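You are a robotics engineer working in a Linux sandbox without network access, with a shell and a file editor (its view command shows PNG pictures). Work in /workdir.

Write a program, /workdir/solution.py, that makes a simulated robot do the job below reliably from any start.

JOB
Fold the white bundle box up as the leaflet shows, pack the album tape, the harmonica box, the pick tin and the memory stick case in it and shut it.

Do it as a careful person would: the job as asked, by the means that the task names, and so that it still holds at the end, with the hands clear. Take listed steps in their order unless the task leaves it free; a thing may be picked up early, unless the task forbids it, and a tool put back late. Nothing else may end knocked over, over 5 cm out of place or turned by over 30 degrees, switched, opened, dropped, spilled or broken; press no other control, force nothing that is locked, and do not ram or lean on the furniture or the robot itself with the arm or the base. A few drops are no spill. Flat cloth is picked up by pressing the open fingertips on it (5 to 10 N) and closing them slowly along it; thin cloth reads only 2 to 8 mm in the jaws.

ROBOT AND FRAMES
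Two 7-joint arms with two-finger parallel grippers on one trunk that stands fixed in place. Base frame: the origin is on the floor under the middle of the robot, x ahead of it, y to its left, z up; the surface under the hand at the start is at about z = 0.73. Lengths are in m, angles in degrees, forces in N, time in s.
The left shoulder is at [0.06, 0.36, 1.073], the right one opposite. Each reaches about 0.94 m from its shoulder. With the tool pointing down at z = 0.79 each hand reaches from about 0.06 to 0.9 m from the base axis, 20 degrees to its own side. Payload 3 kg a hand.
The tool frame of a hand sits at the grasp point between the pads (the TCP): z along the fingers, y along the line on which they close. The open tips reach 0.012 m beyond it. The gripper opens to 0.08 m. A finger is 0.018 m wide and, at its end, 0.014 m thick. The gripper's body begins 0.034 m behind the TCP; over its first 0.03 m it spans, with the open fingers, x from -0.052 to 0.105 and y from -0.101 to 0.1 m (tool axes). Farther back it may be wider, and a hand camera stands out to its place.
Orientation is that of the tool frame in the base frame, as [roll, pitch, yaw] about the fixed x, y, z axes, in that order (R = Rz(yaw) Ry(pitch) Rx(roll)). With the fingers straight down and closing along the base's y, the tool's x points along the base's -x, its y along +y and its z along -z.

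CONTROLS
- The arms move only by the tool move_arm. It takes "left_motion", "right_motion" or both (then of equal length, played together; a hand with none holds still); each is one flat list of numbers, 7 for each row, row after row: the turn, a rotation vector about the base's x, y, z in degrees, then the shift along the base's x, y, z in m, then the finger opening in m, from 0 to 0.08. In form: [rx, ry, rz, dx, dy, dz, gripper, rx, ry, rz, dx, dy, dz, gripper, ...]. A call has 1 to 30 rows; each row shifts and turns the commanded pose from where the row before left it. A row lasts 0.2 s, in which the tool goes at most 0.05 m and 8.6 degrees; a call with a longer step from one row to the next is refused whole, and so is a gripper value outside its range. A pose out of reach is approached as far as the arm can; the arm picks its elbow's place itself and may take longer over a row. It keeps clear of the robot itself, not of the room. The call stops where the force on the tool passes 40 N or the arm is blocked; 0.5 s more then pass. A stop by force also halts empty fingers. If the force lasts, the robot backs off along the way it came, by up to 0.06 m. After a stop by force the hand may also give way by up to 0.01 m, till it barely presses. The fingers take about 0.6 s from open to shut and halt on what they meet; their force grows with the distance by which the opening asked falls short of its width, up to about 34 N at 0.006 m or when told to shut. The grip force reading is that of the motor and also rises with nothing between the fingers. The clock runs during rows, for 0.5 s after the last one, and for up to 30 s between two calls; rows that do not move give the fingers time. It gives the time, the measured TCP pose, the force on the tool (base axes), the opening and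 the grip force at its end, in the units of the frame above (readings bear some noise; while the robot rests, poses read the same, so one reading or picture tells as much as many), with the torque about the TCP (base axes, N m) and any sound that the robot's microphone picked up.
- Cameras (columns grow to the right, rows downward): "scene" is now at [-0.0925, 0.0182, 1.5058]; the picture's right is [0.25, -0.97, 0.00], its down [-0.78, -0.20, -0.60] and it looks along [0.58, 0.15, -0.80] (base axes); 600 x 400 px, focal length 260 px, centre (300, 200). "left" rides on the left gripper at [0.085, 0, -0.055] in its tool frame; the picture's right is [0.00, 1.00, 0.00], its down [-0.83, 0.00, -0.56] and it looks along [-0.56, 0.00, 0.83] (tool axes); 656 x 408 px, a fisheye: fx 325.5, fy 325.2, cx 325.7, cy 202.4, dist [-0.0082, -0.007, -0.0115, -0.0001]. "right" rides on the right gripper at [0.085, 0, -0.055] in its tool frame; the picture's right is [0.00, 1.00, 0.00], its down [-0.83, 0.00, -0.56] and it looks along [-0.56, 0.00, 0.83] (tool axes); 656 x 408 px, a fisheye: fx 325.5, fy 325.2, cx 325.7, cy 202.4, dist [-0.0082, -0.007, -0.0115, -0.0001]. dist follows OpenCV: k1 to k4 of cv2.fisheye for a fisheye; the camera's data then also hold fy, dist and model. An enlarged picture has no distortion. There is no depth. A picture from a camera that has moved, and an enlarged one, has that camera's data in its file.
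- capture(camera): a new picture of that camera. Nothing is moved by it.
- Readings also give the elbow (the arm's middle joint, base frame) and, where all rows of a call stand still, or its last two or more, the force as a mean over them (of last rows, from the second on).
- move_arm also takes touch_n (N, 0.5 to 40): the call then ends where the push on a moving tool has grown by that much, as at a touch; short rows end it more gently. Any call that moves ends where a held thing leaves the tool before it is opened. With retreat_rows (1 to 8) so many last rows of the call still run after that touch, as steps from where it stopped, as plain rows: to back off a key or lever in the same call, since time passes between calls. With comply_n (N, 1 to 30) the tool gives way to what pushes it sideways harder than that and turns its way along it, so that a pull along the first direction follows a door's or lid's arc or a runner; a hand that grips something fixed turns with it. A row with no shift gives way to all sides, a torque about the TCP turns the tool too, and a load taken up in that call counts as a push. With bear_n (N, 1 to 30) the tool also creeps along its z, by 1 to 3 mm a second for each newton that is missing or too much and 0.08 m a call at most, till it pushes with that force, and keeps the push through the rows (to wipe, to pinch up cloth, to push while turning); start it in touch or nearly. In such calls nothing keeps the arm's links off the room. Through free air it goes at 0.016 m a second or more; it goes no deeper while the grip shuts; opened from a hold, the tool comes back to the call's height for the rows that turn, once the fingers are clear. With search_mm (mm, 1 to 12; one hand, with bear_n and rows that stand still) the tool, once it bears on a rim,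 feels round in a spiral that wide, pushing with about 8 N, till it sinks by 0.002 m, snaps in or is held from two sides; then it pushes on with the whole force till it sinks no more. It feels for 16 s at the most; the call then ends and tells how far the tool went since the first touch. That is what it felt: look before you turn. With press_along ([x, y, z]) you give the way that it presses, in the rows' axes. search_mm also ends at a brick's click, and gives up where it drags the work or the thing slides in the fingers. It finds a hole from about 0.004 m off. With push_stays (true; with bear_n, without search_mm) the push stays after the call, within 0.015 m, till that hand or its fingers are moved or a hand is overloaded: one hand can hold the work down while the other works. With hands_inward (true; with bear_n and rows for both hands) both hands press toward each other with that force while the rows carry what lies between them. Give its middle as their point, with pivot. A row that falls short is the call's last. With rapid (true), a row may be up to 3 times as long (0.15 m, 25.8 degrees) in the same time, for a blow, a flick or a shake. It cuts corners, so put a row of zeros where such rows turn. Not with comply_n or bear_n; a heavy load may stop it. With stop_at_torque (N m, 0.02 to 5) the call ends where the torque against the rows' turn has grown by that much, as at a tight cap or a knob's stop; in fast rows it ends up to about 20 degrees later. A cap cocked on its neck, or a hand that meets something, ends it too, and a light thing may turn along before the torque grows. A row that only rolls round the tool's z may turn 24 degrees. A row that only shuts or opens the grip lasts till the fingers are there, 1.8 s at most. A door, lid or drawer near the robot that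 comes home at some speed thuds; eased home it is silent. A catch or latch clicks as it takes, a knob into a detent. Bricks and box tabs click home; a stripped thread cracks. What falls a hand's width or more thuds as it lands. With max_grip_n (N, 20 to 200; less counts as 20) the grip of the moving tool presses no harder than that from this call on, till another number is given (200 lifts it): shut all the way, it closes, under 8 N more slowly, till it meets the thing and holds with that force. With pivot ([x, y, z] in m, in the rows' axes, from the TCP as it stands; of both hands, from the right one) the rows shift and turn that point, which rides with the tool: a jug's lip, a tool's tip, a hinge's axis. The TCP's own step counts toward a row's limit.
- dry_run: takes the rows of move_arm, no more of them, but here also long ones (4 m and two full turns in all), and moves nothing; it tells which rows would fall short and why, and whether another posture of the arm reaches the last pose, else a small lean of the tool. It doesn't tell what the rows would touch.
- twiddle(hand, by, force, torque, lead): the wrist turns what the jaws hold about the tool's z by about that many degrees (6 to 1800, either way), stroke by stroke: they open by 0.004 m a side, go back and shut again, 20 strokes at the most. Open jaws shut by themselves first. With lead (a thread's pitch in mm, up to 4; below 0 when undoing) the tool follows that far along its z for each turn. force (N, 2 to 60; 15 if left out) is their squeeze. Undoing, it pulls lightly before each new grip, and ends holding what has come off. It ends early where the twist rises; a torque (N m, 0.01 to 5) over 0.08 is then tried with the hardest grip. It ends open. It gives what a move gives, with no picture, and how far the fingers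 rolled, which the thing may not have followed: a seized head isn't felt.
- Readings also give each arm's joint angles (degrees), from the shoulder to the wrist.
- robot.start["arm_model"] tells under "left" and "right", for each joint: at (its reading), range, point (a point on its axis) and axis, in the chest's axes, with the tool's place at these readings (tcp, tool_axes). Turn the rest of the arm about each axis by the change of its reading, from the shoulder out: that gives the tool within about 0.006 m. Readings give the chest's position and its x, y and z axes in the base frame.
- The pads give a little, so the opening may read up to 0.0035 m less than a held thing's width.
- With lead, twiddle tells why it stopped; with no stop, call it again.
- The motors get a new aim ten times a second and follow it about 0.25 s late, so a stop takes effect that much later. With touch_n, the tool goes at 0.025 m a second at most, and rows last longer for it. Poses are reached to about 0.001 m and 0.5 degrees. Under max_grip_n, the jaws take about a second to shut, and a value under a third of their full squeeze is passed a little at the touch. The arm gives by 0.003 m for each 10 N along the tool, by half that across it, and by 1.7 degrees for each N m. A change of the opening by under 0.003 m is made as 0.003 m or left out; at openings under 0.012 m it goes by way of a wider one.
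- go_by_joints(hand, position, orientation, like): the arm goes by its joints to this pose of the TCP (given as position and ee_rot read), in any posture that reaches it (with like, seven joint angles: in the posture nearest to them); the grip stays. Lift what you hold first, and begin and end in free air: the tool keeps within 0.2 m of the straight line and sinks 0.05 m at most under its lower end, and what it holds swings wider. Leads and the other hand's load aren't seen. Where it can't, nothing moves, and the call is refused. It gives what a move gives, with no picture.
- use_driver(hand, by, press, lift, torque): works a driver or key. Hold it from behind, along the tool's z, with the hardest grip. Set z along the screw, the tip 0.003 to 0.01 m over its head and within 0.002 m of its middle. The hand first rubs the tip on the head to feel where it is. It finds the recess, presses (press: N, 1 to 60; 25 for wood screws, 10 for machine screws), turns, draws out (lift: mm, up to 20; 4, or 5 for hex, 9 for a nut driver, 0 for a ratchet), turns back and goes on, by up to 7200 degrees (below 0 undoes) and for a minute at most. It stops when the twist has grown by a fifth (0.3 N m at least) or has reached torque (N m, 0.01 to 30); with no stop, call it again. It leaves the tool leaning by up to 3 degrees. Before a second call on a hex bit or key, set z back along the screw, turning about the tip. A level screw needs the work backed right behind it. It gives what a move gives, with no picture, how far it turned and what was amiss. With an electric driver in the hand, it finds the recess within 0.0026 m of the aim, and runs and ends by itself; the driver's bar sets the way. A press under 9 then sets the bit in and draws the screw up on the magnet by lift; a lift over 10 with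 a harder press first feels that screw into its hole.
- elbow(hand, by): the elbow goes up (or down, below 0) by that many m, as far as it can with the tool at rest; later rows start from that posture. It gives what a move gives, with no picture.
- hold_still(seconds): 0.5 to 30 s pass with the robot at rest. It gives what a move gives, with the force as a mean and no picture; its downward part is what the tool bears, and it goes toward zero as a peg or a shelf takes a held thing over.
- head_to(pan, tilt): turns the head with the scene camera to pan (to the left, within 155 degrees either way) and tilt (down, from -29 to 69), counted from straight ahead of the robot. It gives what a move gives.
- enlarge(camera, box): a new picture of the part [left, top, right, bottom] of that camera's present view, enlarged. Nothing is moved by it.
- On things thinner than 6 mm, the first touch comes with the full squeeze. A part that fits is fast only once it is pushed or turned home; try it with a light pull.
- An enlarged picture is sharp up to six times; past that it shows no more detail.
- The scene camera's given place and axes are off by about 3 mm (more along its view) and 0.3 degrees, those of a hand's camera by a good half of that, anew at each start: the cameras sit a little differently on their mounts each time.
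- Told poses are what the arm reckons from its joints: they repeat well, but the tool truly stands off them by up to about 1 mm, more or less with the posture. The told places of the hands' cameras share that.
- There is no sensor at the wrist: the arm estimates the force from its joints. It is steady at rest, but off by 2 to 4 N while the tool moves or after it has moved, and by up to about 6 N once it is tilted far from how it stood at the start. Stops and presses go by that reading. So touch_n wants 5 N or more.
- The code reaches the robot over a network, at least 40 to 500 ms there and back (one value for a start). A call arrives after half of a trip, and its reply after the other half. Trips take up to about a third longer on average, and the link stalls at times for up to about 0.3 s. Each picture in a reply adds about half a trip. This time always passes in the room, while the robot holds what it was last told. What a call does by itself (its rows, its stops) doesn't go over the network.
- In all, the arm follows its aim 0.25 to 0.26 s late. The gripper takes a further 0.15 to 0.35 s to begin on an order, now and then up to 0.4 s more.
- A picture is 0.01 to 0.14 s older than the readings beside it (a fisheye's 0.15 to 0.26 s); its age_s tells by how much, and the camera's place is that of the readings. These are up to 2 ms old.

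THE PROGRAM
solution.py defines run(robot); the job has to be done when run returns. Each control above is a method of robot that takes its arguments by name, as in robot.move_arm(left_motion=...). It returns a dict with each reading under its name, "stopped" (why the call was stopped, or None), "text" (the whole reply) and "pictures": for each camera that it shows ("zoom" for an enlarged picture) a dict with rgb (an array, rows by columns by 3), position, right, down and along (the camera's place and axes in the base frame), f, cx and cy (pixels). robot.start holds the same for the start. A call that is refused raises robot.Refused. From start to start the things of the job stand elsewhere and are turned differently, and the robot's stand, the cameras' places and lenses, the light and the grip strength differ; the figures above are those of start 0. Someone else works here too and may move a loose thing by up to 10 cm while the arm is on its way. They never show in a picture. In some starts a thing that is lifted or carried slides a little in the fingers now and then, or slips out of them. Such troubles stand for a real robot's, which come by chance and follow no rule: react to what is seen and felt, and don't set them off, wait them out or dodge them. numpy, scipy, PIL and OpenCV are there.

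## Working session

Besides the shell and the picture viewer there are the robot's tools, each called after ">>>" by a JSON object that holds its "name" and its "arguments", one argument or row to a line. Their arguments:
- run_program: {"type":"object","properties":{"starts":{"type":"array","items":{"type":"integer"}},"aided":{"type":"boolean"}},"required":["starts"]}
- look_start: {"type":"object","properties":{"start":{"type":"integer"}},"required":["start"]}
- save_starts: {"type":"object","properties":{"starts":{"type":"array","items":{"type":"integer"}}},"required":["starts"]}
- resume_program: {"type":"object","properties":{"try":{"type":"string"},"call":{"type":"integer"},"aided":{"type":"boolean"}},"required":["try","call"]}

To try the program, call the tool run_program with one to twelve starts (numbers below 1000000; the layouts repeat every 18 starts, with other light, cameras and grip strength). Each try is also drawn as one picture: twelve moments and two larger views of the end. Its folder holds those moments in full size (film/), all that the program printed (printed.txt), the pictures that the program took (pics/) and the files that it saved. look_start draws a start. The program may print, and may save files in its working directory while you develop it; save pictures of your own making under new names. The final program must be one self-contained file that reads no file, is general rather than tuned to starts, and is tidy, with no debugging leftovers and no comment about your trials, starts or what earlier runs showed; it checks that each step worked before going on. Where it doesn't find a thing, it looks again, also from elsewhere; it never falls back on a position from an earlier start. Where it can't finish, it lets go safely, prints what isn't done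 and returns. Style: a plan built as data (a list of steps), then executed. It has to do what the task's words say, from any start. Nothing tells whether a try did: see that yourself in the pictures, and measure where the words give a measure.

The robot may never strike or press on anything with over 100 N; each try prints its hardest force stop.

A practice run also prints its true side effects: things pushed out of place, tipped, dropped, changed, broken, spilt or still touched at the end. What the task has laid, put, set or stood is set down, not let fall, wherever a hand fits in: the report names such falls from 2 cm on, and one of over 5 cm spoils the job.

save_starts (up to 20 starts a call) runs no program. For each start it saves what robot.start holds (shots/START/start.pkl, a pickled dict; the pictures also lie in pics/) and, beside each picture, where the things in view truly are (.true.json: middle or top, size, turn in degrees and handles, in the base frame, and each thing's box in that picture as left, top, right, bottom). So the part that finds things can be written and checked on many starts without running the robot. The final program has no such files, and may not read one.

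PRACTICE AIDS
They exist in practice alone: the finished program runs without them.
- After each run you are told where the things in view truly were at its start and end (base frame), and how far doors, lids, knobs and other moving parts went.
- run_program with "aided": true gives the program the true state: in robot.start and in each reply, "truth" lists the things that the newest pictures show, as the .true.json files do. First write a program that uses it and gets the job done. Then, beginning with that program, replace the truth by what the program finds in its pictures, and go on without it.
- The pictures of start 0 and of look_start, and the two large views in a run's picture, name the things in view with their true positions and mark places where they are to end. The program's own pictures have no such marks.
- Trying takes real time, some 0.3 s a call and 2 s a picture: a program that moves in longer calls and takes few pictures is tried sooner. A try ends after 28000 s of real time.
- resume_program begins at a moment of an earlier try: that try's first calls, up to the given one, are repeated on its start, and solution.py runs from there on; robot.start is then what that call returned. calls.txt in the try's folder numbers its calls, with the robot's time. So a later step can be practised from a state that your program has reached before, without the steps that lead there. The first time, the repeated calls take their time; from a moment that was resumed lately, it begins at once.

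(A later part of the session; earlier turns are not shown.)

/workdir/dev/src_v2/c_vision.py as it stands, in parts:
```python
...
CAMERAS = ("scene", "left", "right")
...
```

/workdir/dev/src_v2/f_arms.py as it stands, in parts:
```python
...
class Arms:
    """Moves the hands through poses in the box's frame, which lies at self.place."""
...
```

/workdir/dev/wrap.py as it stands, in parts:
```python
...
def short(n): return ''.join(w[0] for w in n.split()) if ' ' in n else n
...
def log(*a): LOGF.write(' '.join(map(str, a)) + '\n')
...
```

```bash
cd /workdir; for s in 216 226; do awk '/== 5 /,/== 6 /' runs/126_start$s/log.txt | cut -c1-200 | head -22; done; awk '/== 4 /,/== 5 /' runs/126_start223/log.txt | cut -c1-200 | head -22; cat dev/build.py; ls dev
```

```text
== 5 start the near side's crease (call 53)
   54 move t62.1 l p[136.8  73.   44.2] f[-1.9 -0.6  0. ] g79.9/0 r p[-148.7   50.2   43.6] f[-0.4  0.3  0.6] g45.9/0 
   55 move t63.2 l p[135.2  73.1  19.8] f[-0.3 -1.6  0.8] g79.9/0 r p[-146.6   49.6   18.6] f[ 0.2 -0.   1. ] g45.9/0 
   56 move t64.5 l p[127.8  73.5  15.8] f[-0.9 -2.7  0.4] g79.9/0 r p[-139.2   49.8   15.2] f[-1.2 -0.3  0.4] g45.9/0 
   57 move t65.7 l p[127.7  73.8  14.1] f[-0.5 -2.4  3.1] g79.9/0 r p[-139.3   50.    14.2] f[-1.5 -2.1  4.2] g45.9/0 
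   58 move t67.0 l p[120.1  73.3  14.1] f[ 2.  -0.7  3. ] g79.9/0 r p[-135.1   51.1   14.1] f[-8.  -2.7  5.4] g46.4/3 
   59 move t68.6 l p[119.8  73.2  13.9] f[10.5 -0.7 11.6] g79.9/0 r p[-134.7   51.3   14.1] f[-13.   -2.8   5.6] g46.7/4 
   60 move t70.7 l p[120.1  73.3  13.9] f[11.5 -0.7 11.2] g79.9/0 r p[-133.5   51.4   21.3] f[-15.4  -2.2  -0.2] g47.5/8 
   61 move t72.3 l p[121.1  73.5  14.2] f[14.1 -0.3 10.1] g79.9/0 r p[-130.7   51.1   26.9] f[-18.1  -0.7  -0.6] g47.8/9 
   62 move t73.8 l p[121.4  73.6  14.2] f[15.1 -0.3  9.8] g79.9/0 r p[-127.4   51.7   35. ] f[-19.5  -1.8   2.3] g47.8/9 
   63 move t75.2 l p[121.5  73.6  14.3] f[15.5 -0.4  9.7] g79.9/0 r p[-123.7   51.7   41.7] f[-20.2  -3.2   6.5] g47.8/9 
   64 move t77.3 l p[117.7  72.2  14.2] f[ 5.1 -1.7  8.4] g79.9/0 r p[-133.6   48.9   30.9] f[-0.6 -0.4  0.8] g45.9/0 
   65 move t78.5 l p[120.6  72.8  14.1] f[-0.5 -1.5  1.7] g79.9/0 r p[-137.2   49.3   31.1] f[-0.6 -0.3  1.1] g45.9/0 
   66 move t80.1 l p[137.1  73.8  21.3] f[-2.1 -1.3  0.6] g79.9/0 r p[-148.6   49.3   25.7] f[-0.3  0.5  1.1] g45.9/0 
   67 move t81.0 l p[137.1  73.4  53.7] f[-1.1 -0.1  0.7] g79.9/0 r p[-149.4   49.3   54.1] f[-0.9  0.1  0.7] g45.9/0 
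   68 move t82.8 l p[137.2  73.2  53.3] f[-0.2 -0.2  0.1] g79.9/0 r p[-161.  -125.9   68.3] f[-1.1  0.4  0.7] g59.7/0 
   LOOK n172-0 d0.3 0s 71 err 0.7 0.2 yaw 1.1/1 ns=14~1/13
== 6 turn the hands (call 71)
== 5 start the near side's crease (call 54)
   55 move t85.6 l p[135.7  72.4  44.7] f[-0.  -1.5 -0.8] g79.9/0 r p[-148.4   50.5   43.4] f[-2.2 -1.4  1.9] g45.9/0 
   56 move t87.0 l p[134.   72.4  19.6] f[-1.6 -1.5  2. ] g79.9/0 r p[-145.8   49.9   19. ] f[-1.5  0.4  1.9] g45.9/0 
   57 move t88.5 l p[125.9  72.5  16.4] f[ 1.  -2.8  0.4] g79.9/0 r p[-138.8   50.    15.2] f[-2.9  0.7  1.8] g45.9/0 
   58 move t89.9 l p[126.1  72.7  14.3] f[ 1.4 -3.   2.1] g79.9/0 r p[-138.8   50.6   13.8] f[-4.2 -1.9  5.7] g45.7/0 
   59 move t91.6 l p[121.1  72.3  14.8] f[ 6.9 -2.7  2. ] g79.9/0 r p[-134.2   50.9   13.8] f[-9.3 -1.1  6.8] g46.1/1 
   60 move t93.4 l p[120.9  72.5  14.6] f[13.8 -4.2 10.5] g79.9/1 r p[-133.9   51.1   13.7] f[-15.3  -3.3   8.8] g46.4/2 
   61 move t95.7 l p[121.1  72.6  14.7] f[14.9 -4.6  9. ] g79.9/0 r p[-132.7   51.1   20.5] f[-17.8   0.6  -0.5] g47.5/7 
   62 move t97.6 l p[121.4  72.9  14.8] f[15.9 -3.9  9.1] g79.9/0 r p[-131.2   51.    26.5] f[-20.    1.2  -0.5] g47.9/9 
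   63 move t99.5 l p[121.7  72.9  14.9] f[16.7 -2.8 10. ] g79.9/0 r p[-129.7   50.9   31.8] f[-21.9   0.4   0.6] g48.1/9 
   64 move t101.1 l p[121.7  73.   14.6] f[16.9 -2.7  9.4] g80.1/0 r p[-125.4   51.    39.3] f[-18.    0.8   2.6] g47.5/7 
   65 move t103.5 l p[117.6  72.2  14. ] f[ 3.7 -1.6  7.8] g79.9/0 r p[-132.5   49.4   30.9] f[-1.6  1.7  1.8] g45.9/0 
   66 move t105.1 l p[120.9  72.3  14.3] f[-1.2 -2.8  0.7] g79.9/0 r p[-136.4   49.5   31. ] f[-0.8  1.9  1.9] g45.9/0 
   67 move t106.9 l p[136.8  72.5  23.2] f[ 0.3 -0.6  0.5] g79.9/0 r p[-148.6   50.    26. ] f[0.3 1.1 2. ] g45.9/0 
   68 move t108.0 l p[135.9  73.4  54.1] f[ 0.5 -1.4 -0.2] g79.9/0 r p[-148.3   49.9   53.2] f[-3.   1.  -0.2] g45.9/0 
   69 move t110.1 l p[136.1  73.   54.4] f[ 0.3 -2.5 -0.5] g79.9/0 r p[-159.8 -125.5   67.7] f[-1.7  1.2 -0.4] g59.9/0 
   LOOK n157-0 d0.3 3s 72 err 0.0 0.2 yaw 0.6/1 ns=8~3/12
== 6 turn the hands (call 72)
== 4 start the far side's crease (call 36)
   37 move t49.4 l p[132.4  49.6  45.7] f[-0.7 -0.4  0.7] g76.4/0 r p[-136.5   28.1   43.4] f[-0.6 -3.2 -1. ] g80.2/0 
   38 move t50.7 l p[131.   49.8  20.8] f[-1.7 -0.5  0.6] g76.4/0 r p[-134.5   27.9   18.5] f[ 0.4 -1.7 -1. ] g80.2/0 
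   39 move t52.1 l p[122.8  50.   16.7] f[-1.3 -0.5 -0.5] g76.4/0 r p[-127.    28.2   15.4] f[-0.5 -2.5 -1.2] g80.2/0 
   40 move t53.4 l p[122.9  50.1  14.9] f[-2.3  0.   2.1] g76.0/0 r p[-127.1   28.4   13.6] f[-0.7 -3.4  1.8] g80.2/0 
   41 move t54.9 l p[118.8  50.4  14.8] f[ 6.5  0.7 -0.2] g77.1/4 r p[-122.9   28.3   13.9] f[-8.6 -2.7  2.3] g80.2/0 
   42 move t56.4 l p[117.2  51.2  15.6] f[15.2  2.4 -1. ] g78.3/8 r p[-123.7   29.3   13.8] f[-14.4 -10.1  15.9] g80.2/0 
   43 move t58.5 l p[114.7  51.7  28.1] f[17.6  1.9 -0.1] g78.3/9 r p[-124.1   30.    13.7] f[-14.7  -7.8  14.7] g80.2/0 
   44 move t60.1 l p[112.2  51.3  34.8] f[18.1  3.1  2.2] g78.3/8 r p[-124.1   30.    13.7] f[-14.8  -8.   14.8] g80.2/0 
   45 move t61.8 l p[109.   51.4  41.2] f[16.4  0.2  4.7] g78.3/8 r p[-124.1   30.1   13.7] f[-14.8  -7.6  14.5] g80.2/1 
   46 move t63.5 l p[103.8  51.1  48. ] f[15.7  1.5  7.7] g78.3/8 r p[-124.1   30.1   13.6] f[-14.7  -7.4  14.7] g80.2/0 
   47 move t65.7 l p[116.9  50.1  33.6] f[-1.6 -2.   0.6] g76.4/0 r p[-119.7   29.3   13.9] f[-1.8 -0.4  2.8] g80.2/0 
   48 move t67.0 l p[120.9  50.4  33.7] f[-0.4 -2.2 -0.4] g76.4/0 r p[-123.3   27.8   13.9] f[ 0.8 -1.4  0.6] g80.2/0 
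   49 move t68.4 l p[133.2  49.9  27.9] f[-1.2 -1.2  0.4] g76.4/0 r p[-136.7   28.7   21.4] f[ 1.1 -1.  -0.7] g80.2/0 
   50 move t69.3 l p[133.   50.4  55.9] f[-1.3 -0.4 -0.5] g76.4/0 r p[-135.8   28.2   53.2] f[ 0.3 -1.1 -2.2] g80.2/0 
   LOOK n122-0 d0.7 0s 53 err -1.1 -0.0 yaw 0.2/0 fs=18~3/18
== 5 start the near side's crease (call 53)
== 4 start the far side's crease (call 121)
== 5 start the near side's crease (call 121)
#!/usr/bin/env python3
# build.py final | build.py [last] | build.py RUN_START first [last] [extra.py]
import sys,glob,pickle,base64
src=''.join(open(f).read() for f in sorted(glob.glob('/workdir/dev/src/*.py'))); a=sys.argv[1:]
extra=''.join(open(x).read() for x in a if x.endswith('.py')); a=[x for x in a if not x.endswith('.py')]
if a!=['final']:
    res,first,last=None,0,99
    if a and '_' in a[0]:
        r,s=a[0].split('_'); d=f'/workdir/runs/{r}_start{s}'; first=int(a[1]); last=int(a[2]) if len(a)>2 else 99
        c,st=pickle.load(open(d+'/dev.pkl','rb'))['states'][first]; res=(c,base64.b64encode(st).decode()); print('try',d.split('/')[-1],'call',c)
    elif a: last=int(a[0])
    src+=open('/workdir/dev/wrap.py').read()+f'\nRESUME={res!r}\nFIRST,LAST={first},{last}\n'+extra
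compile(src,'solution.py','exec'); open('/workdir/solution.py','w').write(src)
build.py
chk.py
dst.py
ed.py
final_v1.py
final_v2.py
ft.py
ft2.py
ft3.py
gaps.py
gcol.py
geo0.py
gload.py
gt.py
jg.py
kin.py
layouts.pkl
lg.sh
lib.py
lk.py
lk2.py
lk3.py
lp.sh
lt.py
mk.sh
ne.py
pics.py
rect18.py
scan.py
seg.sh
sheet.py
sim.py
src
src_v1
src_v2
static.py
tapeset.py
vt.py
wrap.py
x_dry.py
xbase.py
```

```bash
cd /workdir/dev; cat wrap.py; cat xbase.py; ls /tmp/*.py 2>/dev/null | head -50
```

```text
# ======== development wrapper
import pickle, base64, traceback, io
np.set_printoptions(precision=1, suppress=True, linewidth=220)
TRUE = {'left side':'near side','right side':'far side','left front ear':'near front ear','right front ear':'far front ear','left back ear':'near back ear','right back ear':'far back ear','front wall':'front','wall top':'top','inner wall':'inner','back wall':'back','lid':'lid','left lid wing':'near wing','right lid wing':'far wing','lid flap':'flap'}
def short(n): return ''.join(w[0] for w in n.split()) if ' ' in n else n
LOGF = io.StringIO()
def log(*a): LOGF.write(' '.join(map(str, a)) + '\n')
class Spy:
    def __init__(s, robot, calls):
        s.robot, s.start, s.Refused, s.calls, s.T, s.fresh, s.t = robot, robot.start, robot.Refused, calls, {}, set(), robot.start.get('t', 0); s.joints = []; s.job = None; s.note(robot.start)
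    def note(s, r):
        for t in r.get('truth') or []:
            n = t['name'].replace('white bundle box ', ''); n = TRUE.get(n, n)
            if n in s.T and 'centre' in t and 'now' not in t and np.hypot(*np.subtract(t['centre'], s.T[n]['centre'])[:2]) > .012: log('   MOVED', s.calls, n, 1000 * np.subtract(t['centre'], s.T[n]['centre']), t['yaw'] - s.T[n]['yaw'])
            s.T[n] = t; s.fresh.add(n)
        s.t = r.get('t', s.t)
    def __getattr__(s, name):
        def call(**k):
            try: r = getattr(s.robot, name)(**k)
            except s.Refused as e: log('   REFUSED', name, e); raise
            s.calls += 1; s.note(r)
            if 'left_position' in r and name not in ('capture', 'enlarge'):
                s.joints.append((s.calls, {x: r[x] for x in r if x.startswith(('left_', 'right_'))}))
                if s.job:
                    a = s.job.arms; old = a.reading; a.reading = r
                    extra = ' | '.join(l[:260] for l in r['text'].split('\n') if not l.startswith(('t:', 'left_', 'right_', 'chest', 'head pan', 'left joints allow', 'right joints allow', 'stops so far')))
                    log(f'   {s.calls} {name[:4]} t{s.t}', *[f'{h[0]} p{a.pose(h).point} f{a.force(h)} g{a.pose(h).opening:.1f}/{r[h+"_finger_force"]:.0f}' for h in HANDS], extra); a.reading = old
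            return r
        return call
LOOKS = []
def compare(job, tag, names=()):
    spy = job.robot; b = spy.T.get('white bundle box'); out = ''
    if b:
        e = turn('z', -job.box['yaw']).apply([job.box['x'] - 1000 * b['centre'][0], job.box['y'] - 1000 * b['centre'][1], 0])
        out = f"err {e[0]:.1f} {e[1]:.1f} yaw {job.box['yaw']:.1f}/{b['yaw']:.0f}" + (f" tilt{b['tilt']}" if b['tilt'] else '') + ('' if 'white bundle box' in spy.fresh else '?')
    for n in TRUE.values():
        t = spy.T[n]['now'] if n in spy.T and n in spy.fresh else None
        if n in names: out += f" {short(n)}={job.box.get(n, 0):.0f}~{names[n]:.0f}/{'?' if t is None else round(t)}"
        elif t is not None and abs(t - job.box.get(n, 0)) > 4: out += f" ({short(n)} {job.box.get(n, 0):.0f}/{t:.0f})"
    log('  ', tag, spy.calls, out); return out
look0 = Job.look
def look(job, cameras, creases=(), *a, **k):
    spy = job.robot; spy.fresh = set(); guess = {**job.box, **job.arms.place._asdict(), **dict(creases)}; c0 = spy.calls
    t0 = time.process_time()
    try: fit = look0(job, cameras, creases, *a, **k); doubt = fit.doubt
    finally: LOOKS.append(dict(step=job.stepno, calls=(c0 + 1, spy.calls), cameras=list(cameras), creases=list(dict(creases)), guess=guess, state=dict(job.box), truth={n: spy.T[n] for n in spy.T}, fresh=set(spy.fresh)))
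    job.lastlook = compare(job, f'LOOK n{fit.agreeing}-{fit.conflicting} d{max(doubt["x"], doubt["y"]):.1f} {time.process_time() - t0:.0f}s', {n: doubt[n] for n in dict(creases)})
    if any(n in spy.fresh and abs(spy.T[n]['now'] - job.box[n]) > 9 and n not in ('top', 'inner') for n in dict(creases)): job.lastlook += ' OFF'
    if CHEAT and spy.T:
        b = spy.T['white bundle box']; st = dict(job.box); fixed = []
        if 'white bundle box' in spy.fresh and (np.hypot(st['x'] - 1000 * b['centre'][0], st['y'] - 1000 * b['centre'][1]) > 4 or abs(st['yaw'] - b['yaw']) > 1.5):
            st.update(x=1000 * b['centre'][0] + .7, y=1000 * b['centre'][1] - 1, yaw=b['yaw']); fixed.append('place')
        for n in TRUE.values():
            if n in spy.fresh and abs(spy.T[n]['now'] - st.get(n, 0)) > 5: st[n] = spy.T[n]['now']; fixed += [short(n)] * (n in dict(creases))
        job.adopt(st)
        if fixed: job.lastlook += ' FIXED ' + ','.join(fixed)
    return fit
CHEAT = False
FITS = []
fit_good0 = fit_good
def fit_good(picture, state, good, guess, span, others=(), faces=None, stay=0.):
    others = list(others); t0 = time.process_time(); sc, f = fit_good0(picture, state, good, guess, span, others, faces, stay); t = SPY.T.get(good.name); out = ''
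    if t:
        yaw = t['yaw'] + 90 * (good is CASE); e = turn('z', -yaw).apply([f.x - 1000 * t['centre'][0], f.y - 1000 * t['centre'][1], f.floor + f.height / 2 - 1000 * t['centre'][2] + 730])
        out = f'err {e} yaw {0 if good is TIN else (f.yaw - yaw + 90) % 180 - 90:.0f} tilt {t["tilt"]}'
    log(f'   FIT {SPY.calls} {good.name[:5]} {picture.camera} score {sc:.2f} w{f.width} fl{f.floor:.0f} jump {np.hypot(f.x - guess.x, f.y - guess.y):.0f} {out} {time.process_time() - t0:.1f}s')
    FITS.append(dict(call=SPY.calls, camera=picture.camera, data={k: v for k, v in picture.data.items() if k != 'rgb'}, white=picture.white, state=dict(state), good=good.name, guess=tuple(guess), span=span, others=[(g.name, tuple(x)) for g, x in others], faces=faces, stay=stay, truth=t))
    return sc, f
Job.look = look
near_end0 = near_end
def near_end(picture, state, good, middle, heading):
    r = near_end0(picture, state, good, middle, heading); t = SPY.T.get(good.name)
    if t: log(f'   HELD slid {r - good.length / 2:.0f} true', turn('z', -heading).apply(1000 * np.array(t['centre']) - (0, 0, 730) - middle), t['tilt'])
    return r
strayed0 = Arms.has_strayed
def has_strayed(arms, hand, aim):
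    r = strayed0(arms, hand, aim); m = arms.measured(hand).point - aim.point; f = np.linalg.norm(arms.force(hand))
    if np.linalg.norm(m) > 3 + .7 * f: log('   STRAY', SPY.calls, hand, r, m, round(f))
    return r
Arms.has_strayed = has_strayed
STEPS = [step for stage in PLAN for step in stage.steps]
class Stop(BaseException): pass
print0 = print
def print(*a): print0(' !', *a); log(' !!', *a)
take_step0, perform0, run0 = take_step, perform, run
STATES = {}
def snap(job, k):
    st = {n: v for n, v in job.__dict__.items() if n not in ('robot', 'arms')}; st['stations'] = {n: tuple(v) for n, v in job.stations.items()}; st['goods'] = {g.name: tuple(v) for g, v in job.goods.items()}; st['grip'] = None; st.pop('hemmed_in', 0); st.pop('corrections', 0)
    st['arms'] = dict(place=tuple(job.arms.place), **{n: {h: (p.point, p.rot.as_quat(), p.opening) for h, p in getattr(job.arms, n).items()} for n in ('told', 'aims')})
    STATES.setdefault(k, (SPY.calls, pickle.dumps(st)))
def take_step(job, step):
    global FIRST
    k = [s is step for s in STEPS].index(True)
    if k < FIRST: return
    FIRST = 0; snap(job, k)
    if k > LAST: raise Stop()
    job.stepno, job.lastlook = k, ''; log(f'== {k} {step.what} (call {SPY.calls})')
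    try: take_step0(job, step)
    except Exception as e: log(" @", [f.name+":"+str(f.lineno) for f in traceback.extract_tb(e.__traceback__)][-6:-2], str(e)[:150]); print0(k, 'TROUBLE at call', SPY.calls); raise
    if 'FIXED' in job.lastlook or 'OFF' in job.lastlook and k < 35 or VERBOSE: print0(k, round(SPY.t), job.lastlook)
def perform(job, stage):
    if [s is stage.steps[-1] for s in STEPS].index(True) < FIRST: return True
    return perform0(job, stage)
init0 = Job.__init__
def init(job, spy):
    init0(job, spy); spy.job = job
    if RESUME:
        st = pickle.loads(base64.b64decode(RESUME[1])); arms = st.pop('arms'); job.__dict__.update(st)
        job.arms.place = Place(*arms['place'])
        for k in ('told', 'aims'): setattr(job.arms, k, {h: Pose(p, Rotation.from_quat(q), g) for h, (p, q, g) in arms[k].items()})
    job.stations = {n: Place(*v) for n, v in job.stations.items()}; job.goods = {g: Found(*job.goods[g.name]) for g in GOODS if g.name in job.goods}
Job.__init__ = init
VERBOSE = False
def run(robot):
    global SPY
    SPY = spy = Spy(robot, RESUME[0] if RESUME else 0)
    try: run0(spy)
    except Stop: pass
    except Exception as e: print0('CRASH', repr(e)); log(traceback.format_exc())
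    finally:
        if spy.T:
            spy.fresh = set()
            for c in CAMERAS: spy.capture(camera=c)
            print0('END', *[f'{short(n)}={spy.T[n]["now"]:.0f}' for n in TRUE.values() if n in spy.T])
        open('log.txt', 'w').write(LOGF.getvalue()); pickle.dump(dict(states=STATES, looks=LOOKS, joints=spy.joints, fits=FITS), open('dev.pkl', 'wb'))
import numpy as np, pickle, time
from scipy.spatial.transform import Rotation as Rot, Slerp
np.set_printoptions(precision=1,suppress=True,linewidth=200)
DOWN=Rot.from_euler('xyz',[180,0,180],degrees=True)
def rot(ax,a): return Rot.from_euler(ax,a,degrees=True)
LOG=[]
class Bot:
    """poses in the box frame, mm, z=0 at the table"""
    def __init__(s,robot):
        s.robot=robot; s.r=robot.start; s.T={}; s.note(s.r)
        s.g={h:s.r[h+'_opening']*1000 for h in ('left','right')}
        s.O=np.array([0,0,730.]); s.B=rot('z',0)
        s.cmd={h:s.world(h) for h in s.g}
    def note(s,r):
        if 'left_position' in r: s.r=r; LOG.append({k:r[k] for k in r if k.startswith(('left_','right_')) or k=='t'})
        for t in r.get('truth') or []: s.T[t['name'].replace('white bundle box ','')]=t
        s.last=[t['name'].replace('white bundle box ','') for t in r.get('truth') or []]
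        return r
    def frame(s):
        b=s.T['white bundle box']; s.O=np.array([b['centre'][0]*1000,b['centre'][1]*1000,730.]); s.B=rot('z',b['yaw'])
    def world(s,h): return np.array(s.r[h+'_position'])*1000,Rot.from_euler('xyz',s.r[h+'_ee_rot'],degrees=True)
    def pose(s,h):
        p,R=s.world(h); return s.B.inv().apply(p-s.O),s.B.inv()*R
    def aim(s,h):
        p,R=s.cmd[h]; return s.B.inv().apply(p-s.O),s.B.inv()*R
    def sync(s,*hs):
        for h in hs: s.cmd[h]=s.world(h)
    def force(s,h): return s.B.inv().apply(s.r[h+'_force'])
    def show(s,tag,hs=('left','right')):
        print(tag,'t',s.r['t'],*[f"{h[0]} p{s.pose(h)[0]} f{s.force(h)} g{s.r[h+'_opening']*1000:.1f}" for h in hs],(s.r['stopped'] or '')[:20],s.r.get('sound',''))
    def ang(s,tag='',look=True):
        if look: s.note(s.robot.capture(camera='scene'))
        b=s.T['white bundle box']
        print('  ANG',tag,b['centre'],b['yaw'],b['tilt'],{''.join(w[0] for w in n.split())+('d' if n=='lid' else ''):s.T[n]['now'] for n in s.last if 'now' in s.T[n] and abs(s.T[n]['now'])>0.4})
    def zoom(s,p=(0,0,20),half=200):
        c=s.robot.start['pictures'].get('scene') or s.robot.capture(camera='scene')['pictures']['scene']
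        q=(s.O+s.B.apply(p))/1000-c['position']; z=q@c['along']
        x,y=c['cx']+c['f']*(q@c['right'])/z,c['cy']+c['f']*(q@c['down'])/z; w=c['f']*half/1000/z
        return s.note(s.robot.enlarge(camera='scene',box=[int(x-w),int(y-w*2/3),int(x+w),int(y+w*2/3)]))
    def extra(s):
        return ' | '.join(l for l in s.r['text'].split('\n') if not l.startswith(('t:','left_','right_','chest','head pan','left joints allow','right joints allow')))[:400]
    def cap(s,h):
        return s.note(s.robot.capture(camera=h))
    def go(s,left=None,right=None,v=30,w=8,hold=0,soft=False,**kw):
        """each hand: list of (p,R,g) waypoints, same count for both"""
        P={h:([x] if isinstance(x,tuple) else list(x)) for h,x in (('left',left),('right',right)) if x is not None}
        cur={h:s.aim(h) for h in P}; rows={h:[] for h in P}
        for k in range(max(len(x) for x in P.values())):
            seg={};n=1
            for h in P:
                p,R,g=P[h][min(k,len(P[h])-1)]
                p=cur[h][0] if p is None else np.array(p,float); R=cur[h][1] if R is None else R; g=s.g[h] if g is None else g
                d=s.B.apply(p-cur[h][0]); rv=s.B.apply((R*cur[h][1].inv()).as_rotvec(degrees=True))
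                n=max(n,int(np.ceil(np.linalg.norm(d)/v)),int(np.ceil(np.linalg.norm(rv)/w)))
                seg[h]=(rv,d,s.g[h],g); cur[h]=(p,R); n=max(n,int(np.ceil(abs(g-s.g[h])/22))); s.g[h]=g
            for h in P:
                rv,d,g0,g=seg[h]; m=max(1,min(n,int(abs(g-g0)/4))); rows[h]+=[list(rv/n)+list(d/n/1000)+[min(.08,max(0,(g0+(g-g0)*np.ceil((i+1)*m/n)/m)/1000))] for i in range(n)]
        for h in P: rows[h]+=[[0]*6+[s.g[h]/1000]]*hold
        N=len(rows[h]); m=-(-N//30); 
        for c in np.array_split(np.arange(N),m):
            s.note(s.robot.move_arm(**{h+'_motion':[float(x) for i in c for x in rows[h][i]] for h in P},**kw))
            if s.r['stopped']:
                if 'touch_n' not in kw and not soft: print('STOP',s.r['stopped'][:90]); s.sync('left','right'); s.show('stop'); s.ang('stop'); raise SystemExit
                s.sync(*P); return s.r
        for h in P:
            s.cmd[h]=(s.O+s.B.apply(cur[h][0]),s.B*cur[h][1])
            e=np.linalg.norm(s.cmd[h][0]-s.world(h)[0])
            if e>18: print('SHORT',h,round(e,1),s.extra()); s.sync(h)
        return s.r
def down(cam,*leans):
    """fingers down, camera toward heading cam; each lean (heading, degrees) tips the wrist toward that heading"""
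    R=rot('z',cam-180)*DOWN
    for d,a in leans: R=Rot.from_rotvec(a*np.array([-np.sin(np.radians(d)),np.cos(np.radians(d)),0]),degrees=True)*R
    return R
def tip(p,R,toward=None,g=0):
    """pose whose fingertip rim, on the side facing heading toward, is at p (height: lowest corner)"""
    half=np.array([9,13+g/2]); C=R.apply([[sx*half[0],sy*half[1],12.5] for sx in(-1,1) for sy in(-1,1)])
    o=R.apply([0,0,12.5])
    if toward is not None:
        d=np.array([np.cos(np.radians(toward)),np.sin(np.radians(toward)),0]); o=o+d*((C-o)@d).max()
    o[2]=C[:,2].min()
    return (np.array(p,float)-o,R,g)
SH={'left side':'ls','right side':'rs','left front ear':'lfe','right front ear':'rfe','left back ear':'lbe','right back ear':'rbe','front wall':'fw','wall top':'wt','inner wall':'iw','back wall':'bw','lid':'lid','left lid wing':'lw','right lid wing':'rw','lid flap':'flap'}
def state(b,tag='',cams=('scene',)):
    seen=set()
    for c in cams: b.cap(c); seen|=set(b.last)
    x=b.T['white bundle box']; p=b.B.inv().apply(np.array(x['centre'])*1000-b.O)
    print('   ',tag,'box',p if 'white bundle box' in seen else '?',x['yaw'],x['tilt'],' '.join(f"{SH[n]}={b.T[n]['now']:.0f}" for n in SH if n in seen and abs(b.T[n]['now'])>1.5))
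def home(b,x,y): b.O=np.array([x,y,730.]); b.B=rot('z',0)
def drag(b,dx,dy):
    R=b.B.inv()*down(180,(90,15)); d=b.B.inv().apply([dx,dy,0])*1.1
    b.go(left=[((0,30,150),R,0),tip((0,30,12),R)]); b.go(left=[tip((0,30,-.7),R)],v=2,hold=1)
    b.go(left=[tip(d+(0,30,-.7),R)],v=5); b.show('dragged',('left',))
    b.go(left=[tip(d+(0,30,150),R)]); state(b,'drag',('scene','left')); b.frame()
< truncated lines 222-362 >
... (np.array([u,v,z])-R.apply([0,g/2+corner,12.5]),R,g)
def palm(u,z,roll=0,g=10,v=89,lean=12):
    """middle of the underside of the left hand's body at (u,v,z); roll>0: far end low"""
    R=down(90,(90,lean),(0,roll)); return (np.array([u,v,z],float)-R.apply([0,0,-34]),R,g)
HL=down(90,(90,12)); HR=down(270,(270,12))
def trail(v,z,g,t,u=0):
    R=down(180,(270,t)); return (np.array([u,v,z])-R.apply([0,-g/2,12.5]),R,g)
def ear(b,h,s,e,top=160,hold=2):
    E=lambda *a,**k: earp(s,e,*a,**k)
    b.go(**{h:[E(0,85,17),E(0,17,17)]})
    b.go(**{h:[E(ph) for ph in (0,20,40,60,80,100,120,140,top)]},v=9,hold=hold); b.show('ear',(h,)); state(b,'',(h,))
    b.go(**{h:[E(140),E(115),E(90),E(80,30,6),E(80,85,12)]},v=25); state(b,'rel',(h,))
def palm_on(b):
    b.go(left=[palm(20,110,5),palm(20,72,5)])
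    b.go(left=[palm(20,67,5),palm(10,62,5),palm(0,56,5),palm(-1,52,5)],v=4,hold=1); b.show('far'); state(b,'',('scene',))
    T=lambda u,z,g=0: tip((u,-45,z),HR,0,g)
    b.go(right=[tip((0,-50,8),HR,None,80),tip((0,-45,85),HR,None,60),T(-138,85),T(-138,38)])
    b.go(right=[T(-108,42)],v=7); b.show('near')
    b.go(left=[palm(-1,50,2.5),palm(-1,43,0,30)],right=[T(-108,42),T(-120,42)],v=3,w=1.5,hold=1); b.show('level'); state(b,'',('scene','right'))
    b.go(right=[T(-125,90)])
import re
def go(s,left=None,right=None,v=30,w=8,hold=0,soft=False,carrying=False,**kw):
    P={h:([x] if isinstance(x,tuple) else list(x)) for h,x in (('left',left),('right',right)) if x is not None}
    cur={h:(*s.aim(h),s.g[h]) for h in s.g}; T=[]
    for k in range(max(len(x) for x in P.values())):
        nxt=dict(cur); n=1
        for h in P:
            p,R,g=P[h][min(k,len(P[h])-1)]
            nxt[h]=(cur[h][0] if p is None else np.array(p,float),cur[h][1] if R is None else R,cur[h][2] if g is None else g)
            n=max(n,int(np.ceil(np.linalg.norm(nxt[h][0]-cur[h][0])/v)),int(np.ceil(np.degrees((nxt[h][1]*cur[h][1].inv()).magnitude())/w)),int(np.ceil(abs(nxt[h][2]-cur[h][2])/22)))
        for i in range(1,n+1):
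            row={}
            for h in cur:
                (p0,R0,g0),(p1,R1,g1)=cur[h],nxt[h]; m=max(1,min(n,int(abs(g1-g0)/4)))
                row[h]=(p0+(p1-p0)*i/n,Rot.from_rotvec((R1*R0.inv()).as_rotvec()*i/n)*R0,g0+(g1-g0)*np.ceil(i*m/n)/m)
            T.append(row)
        cur=nxt
    T+=[cur]*hold; hs=list(P); tries=0
    while T:
        n=-(-len(T)//(-(-len(T)//30))); M={}
        for h in hs:
            p0,R0=s.aim(h); M[h+'_motion']=[]
            for row in T[:n]:
                p,R,g=row[h]; M[h+'_motion']+=[float(x) for x in(*s.B.apply((R*R0.inv()).as_rotvec(degrees=True)),*s.B.apply(p-p0)/1000,min(.08,max(0,g/1000)))]; p0,R0=p,R
        s.note(s.robot.move_arm(**M,**kw)); why=s.r['stopped']
        if not why:
            for h in hs: s.cmd[h]=(s.O+s.B.apply(T[n-1][h][0]),s.B*T[n-1][h][1]); s.g[h]=T[n-1][h][2]
            T=T[n:]; continue
        k=min(n,int((re.search(r'row (\d+)',why) or [0,n])[1]))-1
        for h in hs: s.g[h]=T[k][h][2]
        s.sync('left','right')
        if 'left the tool' in why and not carrying and tries<8:
            print('  (left the tool, row',k,')'); tries+=1; hs=['left','right']; T=T[max(0,k-1):]; continue
        if 'touch_n' not in kw and not soft: print('STOP',why[:90]); s.show('stop'); s.ang('stop'); raise SystemExit
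        return s.r
    for h in P:
        e=np.linalg.norm(s.cmd[h][0]-s.world(h)[0])
        if e>18: print('SHORT',h,round(e,1),s.extra()); s.sync(h)
    return s.r
Bot.go=go
def crack(b,s,H=106.5,L=51,v=50,k=1,xface=False):
    me,ot=HAND[s],HAND[-s]; E=H+L
    P=(lambda s,u,z,t,g: xf(s,u,z,t,30,v)) if xface else (lambda s,u,z,t,g: pf(s,u,z,t,g,v))
    def go(u,z,uo=None,zo=0,**kw):
        W={me:[P(s,u,z,3,OPEN[s])]}
        if uo: W[ot]=[P(-s,uo,zo,1.5,80 if s<0 else 50)]
        b.go(**W,**kw); return s*b.force(me)[0]
    go(E+7.5,4,E+7.5,4,v=10); go(E+5.5,-1.5,E+5.5,1,v=3); go(E-2.5,-1.5,E-2.5,1,v=2.5)
    u=E-8; N=go(u,-1.5,E-5.5,-7,v=2,hold=1); b.show('clamp'); c0=0
    for z,n in((9,19),(15,20),(21,20),(26,19)):
        z*=L/51; c=L-np.sqrt(L**2-(z+1)**2); u+=c0-c-(n*k-N)/1.8; c0=c
        N=go(u,z,v=2,hold=1); b.show(f'{u:.1f},{z:.1f}'); state(b,'',(me,))
    go(E-2.5,17*L/51,v=4); go(E+7.5,8,E+7.5,4,v=4); state(b,'rel',(me,))
def wsweep(th,N,H=102,L=42.5,d=9):
    if th<=95: return (H+L*cd(th)+1.5*sd(th)-N/2.1,max(1,1.5+L*sd(th)-1.5*cd(th)-d))
    r=L-8; return (H+r*cd(th)+(1.5-N/2.3)*sd(th),1.5+r*sd(th)-(1.5-N/2.8)*cd(th))
def slide(b,x,y,yaw):
    W=lambda z,g: ((0,-83,z),down(180),g)
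    b.go(right=[W(100,30),W(42,30)]); b.go(right=[W(42,0)],hold=3); b.show('grip')
    O0=b.O.copy(); y0=b.B.as_euler('xyz',degrees=True)[2]; b.O=np.array([x,y,730.]); b.B=rot('z',yaw); P=[]
    for k in np.linspace(0,1,5)[1:]:
        Q=rot('z',(y0-yaw)*(1-k)); p,R,g=W(42,0); P.append((b.B.inv().apply(O0-b.O)*(1-k)+Q.apply(p),Q*R,g))
    b.go(right=P,v=10,w=3,hold=1); b.go(right=[W(42,30)],hold=1); b.go(right=[W(110,30)]); state(b,'slid',('right','scene')); b.frame()
byj0=byj
def byj(b,h,pose,sw):
    try: byj0(b,h,pose,sw)
    except b.robot.Refused as e: print('byj refused'); b.go(**{h:[pose]}); print(b.r[h+'_joint angles'])
def crack(b,s,H=106.5,L=51,v=50,k=1,g=46,t=3.5):
    me,ot=HAND[s],HAND[-s]; E=H+L
    def go(u,z,uo=None,zo=0,**kw):
        W={me:[pf(s,u,z,t,g,v)]}
        if uo: W[ot]=[pf(-s,uo,zo,1.5,80,v)]
        b.go(**W,**kw); return s*b.force(me)[0]
    go(E+7.5,5,E+7.5,5,v=10); go(E+5.5,-1.5,E+5.5,1,v=3); go(E-2.5,-1.5,E-2.5,1,v=2.5)
    u=E-7; N=go(u,-1.5,E-5.5,-7,v=2,hold=1); b.show('clamp'); c0=0
    for z,n in((9,19),(15,20),(21,20),(26,19)):
        z*=L/51; c=L-np.sqrt(L**2-(z+1)**2); u+=c0-c-np.clip((n*k-N)/1.8,-3,3); c0=c
        N=go(u,z,v=2,hold=1); b.show(f'{u:.1f},{z:.1f}'); state(b,'',(me,))
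    go(E-2.5,17*L/51,v=4); go(E+7.5,8,E+7.5,5,v=4); state(b,'rel',(me,))
def bite(b,h,head,cam,E,L,lat,g=42,t=4,lag=7.5,top=36):
    out=np.array([cd(head),sd(head),0]); R=down(cam,(head,t))
    P=lambda r,z: pad(out*r+np.array(lat)+(0,0,z),R,head+180,g)
    b.go(**{h:[P(E+13,25),P(E+13,4)]}); b.go(**{h:[P(E+12,-1.5),P(E-lag,-1.5)]},v=3,hold=1)
    d=b.pose(h)[0]-P(0,0)[0]; r=d@out; b.show(f'edge {r:.1f} z {d[2]:.1f}')
    H=r-L
    b.go(**{h:[P(H+L-lag,-1)]+[P(H+(L-lag)*cd(a)-2*sd(a),1+(L-lag*.7)*sd(a)+1.5*cd(a)) for a in np.linspace(0,top,5)[1:]]},v=2.5,hold=1); b.show('bit'); state(b,'',(h,))
    b.go(**{h:[P(H+L+2,L*.35),P(H+L+12,L*.35)]},v=6); state(b,'rel',(h,))
def bite_pair(b,H,L,v,P=22,uh=68):
    for s in(1,-1):
        me,ot=HAND[s],HAND[-s]; R=down(CAM[-s],(90+90*s,-1))
        Hd=lambda z: (np.array([-s*uh,v,z])+R.apply([0,0,-12.5])-np.array([s*40,0,0]),R,80)
        b.go(**{ot:[Hd(30),Hd(10)],me:[pf(s,H+L+13,25,4,42,v)]}); b.go(**{ot:[Hd(3-P/2.4)]},v=4)
        bite(b,me,90-90*s,CAM[s],H+L,L,(0,v,0))
        b.go(**{ot:[Hd(30)]},v=12)
def hold_down(b,h,u,v,R,P,g=60,up=30,push=(0,0)):
    b.go(**{h:[tip((u,v,up),R,None,g),tip((u,v,9),R,None,g)]}); f0=b.force(h)[2]; z=3-P/2.6
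    b.go(**{h:[tip((u,v,z),R,None,g)]},v=4,hold=1); f=b.force(h)[2]-f0
    z-=np.clip((P-f)/2.2,-4,6); b.go(**{h:[tip((u+push[0],v+push[1],z),R,None,g)]},v=3); print('hold',h,round(f,1),b.force(h))
def bite(b,h,head,cam,E,L,lat,g=46,t=3.5,lag=10,top=36):
    out=np.array([cd(head),sd(head),0]); R=down(cam,(head,t))
    P=lambda r,z: pad(out*r+np.array(lat)+(0,0,z),R,head+180,g)
    b.go(**{h:[P(E+13,25),P(E+13,4)]}); b.go(**{h:[P(E+12,-2.5),P(E-lag,-2.5)]},v=3,hold=1)
    d=b.pose(h)[0]-P(0,0)[0]; r=d@out; b.show(f'edge {r:.1f} z {d[2]:.1f}')
    H=r-L; A=np.linspace(0,top,5)[1:]; K=(1,1,.9,.75)
    b.go(**{h:[P(H+L-lag,-1)]+[P(H+(L-lag*k)*cd(a)-2*sd(a),d[2]+(L-lag*k*.7)*sd(a)+1.5*cd(a)) for a,k in zip(A,K)]},v=3.5,hold=1); b.show('bit'); state(b,'',(h,))
    b.go(**{h:[P(H+L+2,L*.35),P(H+L+12,L*.35)]},v=6); state(b,'rel',(h,))
def bite_pair(b,H,L,v,P=25,uh=62,sides=(1,-1)):
    for s in sides:
        me,ot=HAND[s],HAND[-s]; R=down(90+90*s,(90+90*s,14))
        b.go(**{ot:[tip((-s*(uh+30),v-10,60),R,None,60)],me:[pf(s,H+L+13,50,3.5,46,v)]})
        hold_down(b,ot,-s*(uh-8),v-10,R,P,push=(s*5,0))
        bite(b,me,90-90*s,CAM[s],H+L,L,(0,v,0))
        b.go(**{ot:[tip((-s*(uh-8),v-10,8),R,None,60),tip((-s*(uh+30),v-10,60),R,None,60)]},v=15)
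def rim(s,g,d):
    return lambda R: None
def pc(s,u,z,t,g,v,d):
    """corner of the trailing pad of the hand on side s at (s*u,v,z)"""
    R=rot('z',0)*down(CAM[s]+d,(90-90*s,t)); y=np.sign(s*R.apply([0,1,0])[0]); x=-np.sign(s*R.apply([1,0,0])[0]) if d else 0
    o=R.apply([9*x,y*g/2,12.5]); o[2]=min(R.apply([sx*9,y*(g/2+w),12.5])[2] for sx in(-1,1) for w in(0,13))
    return (np.array([s*u,v,z])-o,R,g)
def crack(b,s,H=106.5,L=51,v=50,n=20,d=0,g=46,t=3.5):
    me,ot=HAND[s],HAND[-s]; E=H+L
    def go(u,z,uo=None,zo=0,**kw):
        W={me:[pc(s,u,z,t,g,v,d)]}
        if uo: W[ot]=[pc(-s,uo,zo,1.5,80,v,d)]
        b.go(**W,**kw); return s*b.force(me)[0]
    go(E+13,20,E+13,20); go(E+13,4,E+13,4,v=10); go(E+11,-2,E+11,-1,v=3); N=go(E-5,-2,E-5,-1,v=3,hold=1)
    a=s*(b.pose(me)[0]-pc(s,0,0,t,g,v,d)[0])[0]; c=-s*(b.pose(ot)[0]-pc(-s,0,0,1.5,80,v,d)[0])[0]; b.show(f'edges {a:.1f} {c:.1f}')
    u=a-9; N=go(u,-1.5,c-6,-8,v=2,hold=1); b.show('clamp'); c0=0
    for z in (9,15,21,26):
        z*=L/51; c=L-np.sqrt(L**2-(z+1)**2); u+=c0-c-np.clip((n-N)/1.8,-3,3); c0=c
        N=go(u,z,v=2,hold=1); b.show(f'{u:.1f},{z:.1f}'); state(b,'',(me,))
    go(E-2.5,17*L/51,v=4); go(E+13,12,E+13,8,v=4); state(b,'rel',(me,))
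def crack(b,s,H=106.5,L=51,v=50,n=20,d=0,g=46,t=3.5):
    me,ot=HAND[s],HAND[-s]; E=H+L
    def go(u,z,uo=None,zo=0,**kw):
        W={me:[pc(s,u,z,t,g,v,0)]}
        if uo: W[ot]=[pc(-s,uo,zo,1.5,80,v,d)]
        b.go(**W,**kw); return s*b.force(me)[0]
    go(E+13,20,E+13,20); go(E+13,4,E+13,4,v=10); go(E+11,-2,E+11,-1,v=3); N=go(E-4,-2,E-4,-1,v=3,hold=1)
    a=s*(b.pose(me)[0]-pc(s,0,0,t,g,v,0)[0])[0]; c=-s*(b.pose(ot)[0]-pc(-s,0,0,1.5,80,v,d)[0])[0]; b.show(f'edges {a:.1f} {c:.1f}')
    u=a-7; N=go(u,-2,c-5,-8,v=2,hold=1); b.show('clamp'); c0=0
    for z in (9,15,21,26):
        z*=L/51; c=L-np.sqrt(L**2-(z+1)**2); u+=c0-c-np.clip((n-N)/1.8,-3,3); c0=c
        N=go(u,z,v=2,hold=1); b.show(f'{u:.1f},{z:.1f}'); state(b,'',(me,))
    go(E-2.5,17*L/51,v=4); go(E+13,12,E+13,8,v=4); state(b,'rel',(me,))
def sidegrip(z=40,g=0,tilt=0,v=-25):
    Q=rot('x',tilt); o=np.array([0,-88,0]); return (o+Q.apply(np.array([-106.5,v,z])-o),Q*down(270,(270,12)),g)
def fl(v,z,lean,g,dep,u=-40):
    R=down(180,(90,lean)); return (np.array([u,v,z])-R.apply([0,g/2,12.5-dep]),R,g)
def xl(v,z,lean,dep,u=-20,g=20):
    R=down(90,(90,lean)); return (np.array([u,v,z])-R.apply([-9.5,0,12.5-dep]),R,g)
def fl(v,z,lean,g,dep,u=-30):
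    R=down(180,(90,lean)); return (np.array([u,v,z])-R.apply([0,g/2,12.5-dep]),R,g)
def ol(v,z,lean,dep=0,u=-30):
    """outer face of the closed left hand, on the side toward the front"""
    R=down(180,(90,lean)); return (np.array([u,v,z])-R.apply([0,-13-dep*.17,12.5-dep]),R,0)
def slide2(b,x,y,yaw):
    O0=b.O.copy(); y0=b.B.as_euler('xyz',degrees=True)[2]; b.O=np.array([x,y,730.]); b.B=rot('z',yaw); P=[]
    for k in np.linspace(0,1,5)[1:]:
        Q=rot('z',(y0-yaw)*(1-k)); p,R,g=sidegrip(40.5); P.append((b.B.inv().apply(O0-b.O)*(1-k)+Q.apply(p),Q*R,g))
    b.go(right=P,v=10,w=3,hold=1); state(b,'slid',('right',))
def item(b,name):
    t=b.T[name]; p=b.B.inv().apply(np.array(t['centre'])*1000-b.O); return p,t['yaw']-b.B.as_euler('xyz',degrees=True)[2]
def camfor(long_axis):
    return (long_axis-140)%180+140
def items(b,tag=''):
    print('   ',tag,*[f"{n.split()[-1]} {item(b,n)[0]} y{item(b,n)[1]:.0f} t{b.T[n]['tilt']}" for n in('album tape','harmonica box','pick tin','memory stick case') if n in b.last])
def ff(v,z,lean,g,u):
    R=down(180,(270,lean)); return (np.array([u,v,z])-R.apply([0,-g/2,12.5]),R,g)
def sg(z,g,v=-50,lean=28): return (np.array([-106.5,v,z]),down(270,(270,lean)),g)
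def lidp(ph,s=145,u=0,n=0):
    lean=min(33,90-ph+3); R=down(180,(90,lean)); c=-13 if lean<90-ph else 0
    p=np.array([u,86.5-s*sd(ph)+(1.5-n)*cd(ph),52.5+s*cd(ph)+(1.5-n)*sd(ph)])
    return (p-R.apply([0,c,12.5]),R,0)
def pinch(a,tw=113,g=0,back=0):
    r=214-3*min(1,a/50); return fl(86.5+r*cd(a)+(43+back)*cd(tw),1.5+r*sd(a)+(43+back)*sd(tw),90-tw,g,16)
def pack(b):
    b.go(right=[((0,-230,170),down(180),45)]); b.cap('right'); b.cap('scene'); items(b)
    p,y=item(b,'album tape'); R=down(camfor(y)); top=9+69
    b.go(right=[((p[0],p[1],150),R,45),((p[0],p[1],top-20+12.5),R,45)]); b.go(right=[(None,None,10)],hold=3); b.show('grip',('right',))
    U=-39; vf=5
    def lay(h,lean,g=10):
        R=down(180,(270,lean)); return (np.array([U,vf,3+h])-R.apply([0,-8.5,12.5+49]),R,g)
    b.go(right=[((p[0],p[1],140),R,10),lay(70,0),lay(12,21)],carrying=True); b.go(right=[lay(-.5,21)],v=4,hold=1,carrying=True); b.show('set',('right',))
    b.go(right=[lay(0,21,30),lay(0,21,50),lay(0,21,70)],hold=1); b.cap('right'); items(b,'open')
    b.go(right=[ff(-53,26,8,70,U)],v=4,w=3); b.show('down',('right',)); b.cap('right'); items(b)
    b.go(right=[((U,-10,90),down(180),70),((U,65,90),down(180),0),((U,65,27),down(180),0)]); b.go(right=[((U,31,25),down(180),0)],v=6); b.show('pushed',('right',)); b.go(right=[((U,36,110),down(180),40)]); b.cap('right'); items(b); state(b)
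    for name,w,off,tz,goal,cam in(('harmonica box',34,0,12,(-39,55),180),('pick tin',50,None,8,(48,48),205),('memory stick case',38,90,8,(59,-28),180)):
        p,y=item(b,name); R=down(200 if off is None else camfor(y+off)); z=9+tz+12.5
        b.go(right=[((p[0],p[1],110),R,w+22),((p[0],p[1],z+15),R,w+22)]); b.go(right=[((p[0],p[1],z),R,w+22)],v=8); b.go(right=[(None,None,w-8)],hold=3)
        Q=down(cam)
        b.go(right=[((p[0],p[1],95),R,w-8),((*goal,95),Q,w-8),((*goal,z+6),Q,w-8)],v=25,carrying=True); b.go(right=[((*goal,z-6),Q,w-8)],v=4,hold=1,carrying=True); b.show('set',('right',))
        b.go(right=[(None,None,w+6)],hold=2); b.go(right=[((*goal,110),Q,w+6)],v=15); b.cap('right'); items(b); state(b)
def fo(v,z,lean,dep=0,u=0,corner=13):
    """front finger of the open left hand; corner 13: outer, 0: pad side"""
    R=down(180,(90,lean)); return (np.array([u,v,z])-R.apply([0,-40-corner-dep*.17,12.5-dep]),R,80)
def lidq(ph,s,lean=33):
    return fo(86.5-s*sd(ph)+1.5*cd(ph),52.5+s*cd(ph)+1.5*sd(ph),lean,0,0,13 if lean<90-ph else 0)
def clampl(eps,va=92,za=40,n=0):
    lam=min(np.arange(0,45,.25),key=lambda l: abs(za+80*sd(l)+n-54-(va-2-va+80*cd(l))*np.tan(np.radians(eps))))
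    return fl(va,za,lam,80,0,0)
def tuck(v,z,lean=15):
    R=down(270,(270,lean)); return (np.array([0,v,z])-R.apply([-9,0,12.5]),R,60)
/tmp/c.py
/tmp/e.py
/tmp/e1.py
/tmp/ev.py
/tmp/ev2.py
/tmp/ev3.py
/tmp/ev4.py
/tmp/g.py
/tmp/lk.py
/tmp/ne.py
/tmp/packonly.py
/tmp/peek.py
/tmp/pk.py
/tmp/r.py
/tmp/s1.py
/tmp/sim1.py
/tmp/sim2.py
/tmp/simx.py
/tmp/sw.py
/tmp/t.py
/tmp/t1.py
/tmp/t216.py
/tmp/t223.py
/tmp/v.py
/tmp/wrapgoods.py
/tmp/x.py
/tmp/y.py
```

```bash
cd /workdir/dev; cat > /tmp/watch.py <<'E'
move0 = Arms.move
def move(arms, *a, **k):
    move0(arms, *a, **k)
    if k.get('step') == 2:
        SPY.fresh = set()
        for c in CAMERAS: SPY.capture(camera=c)
        b = SPY.T['white bundle box']
        log('     TRUTH', b['centre'], b['tilt'], {short(n): SPY.T[n]['now'] for n in ('near side', 'far side') if n in SPY.fresh})
Arms.move = move
def take_step0(job, step): step.action(job, *step.arguments)
E
python3 build.py 126_223 5 5 /tmp/watch.py
```

```text
try 126_start223 call 53
```

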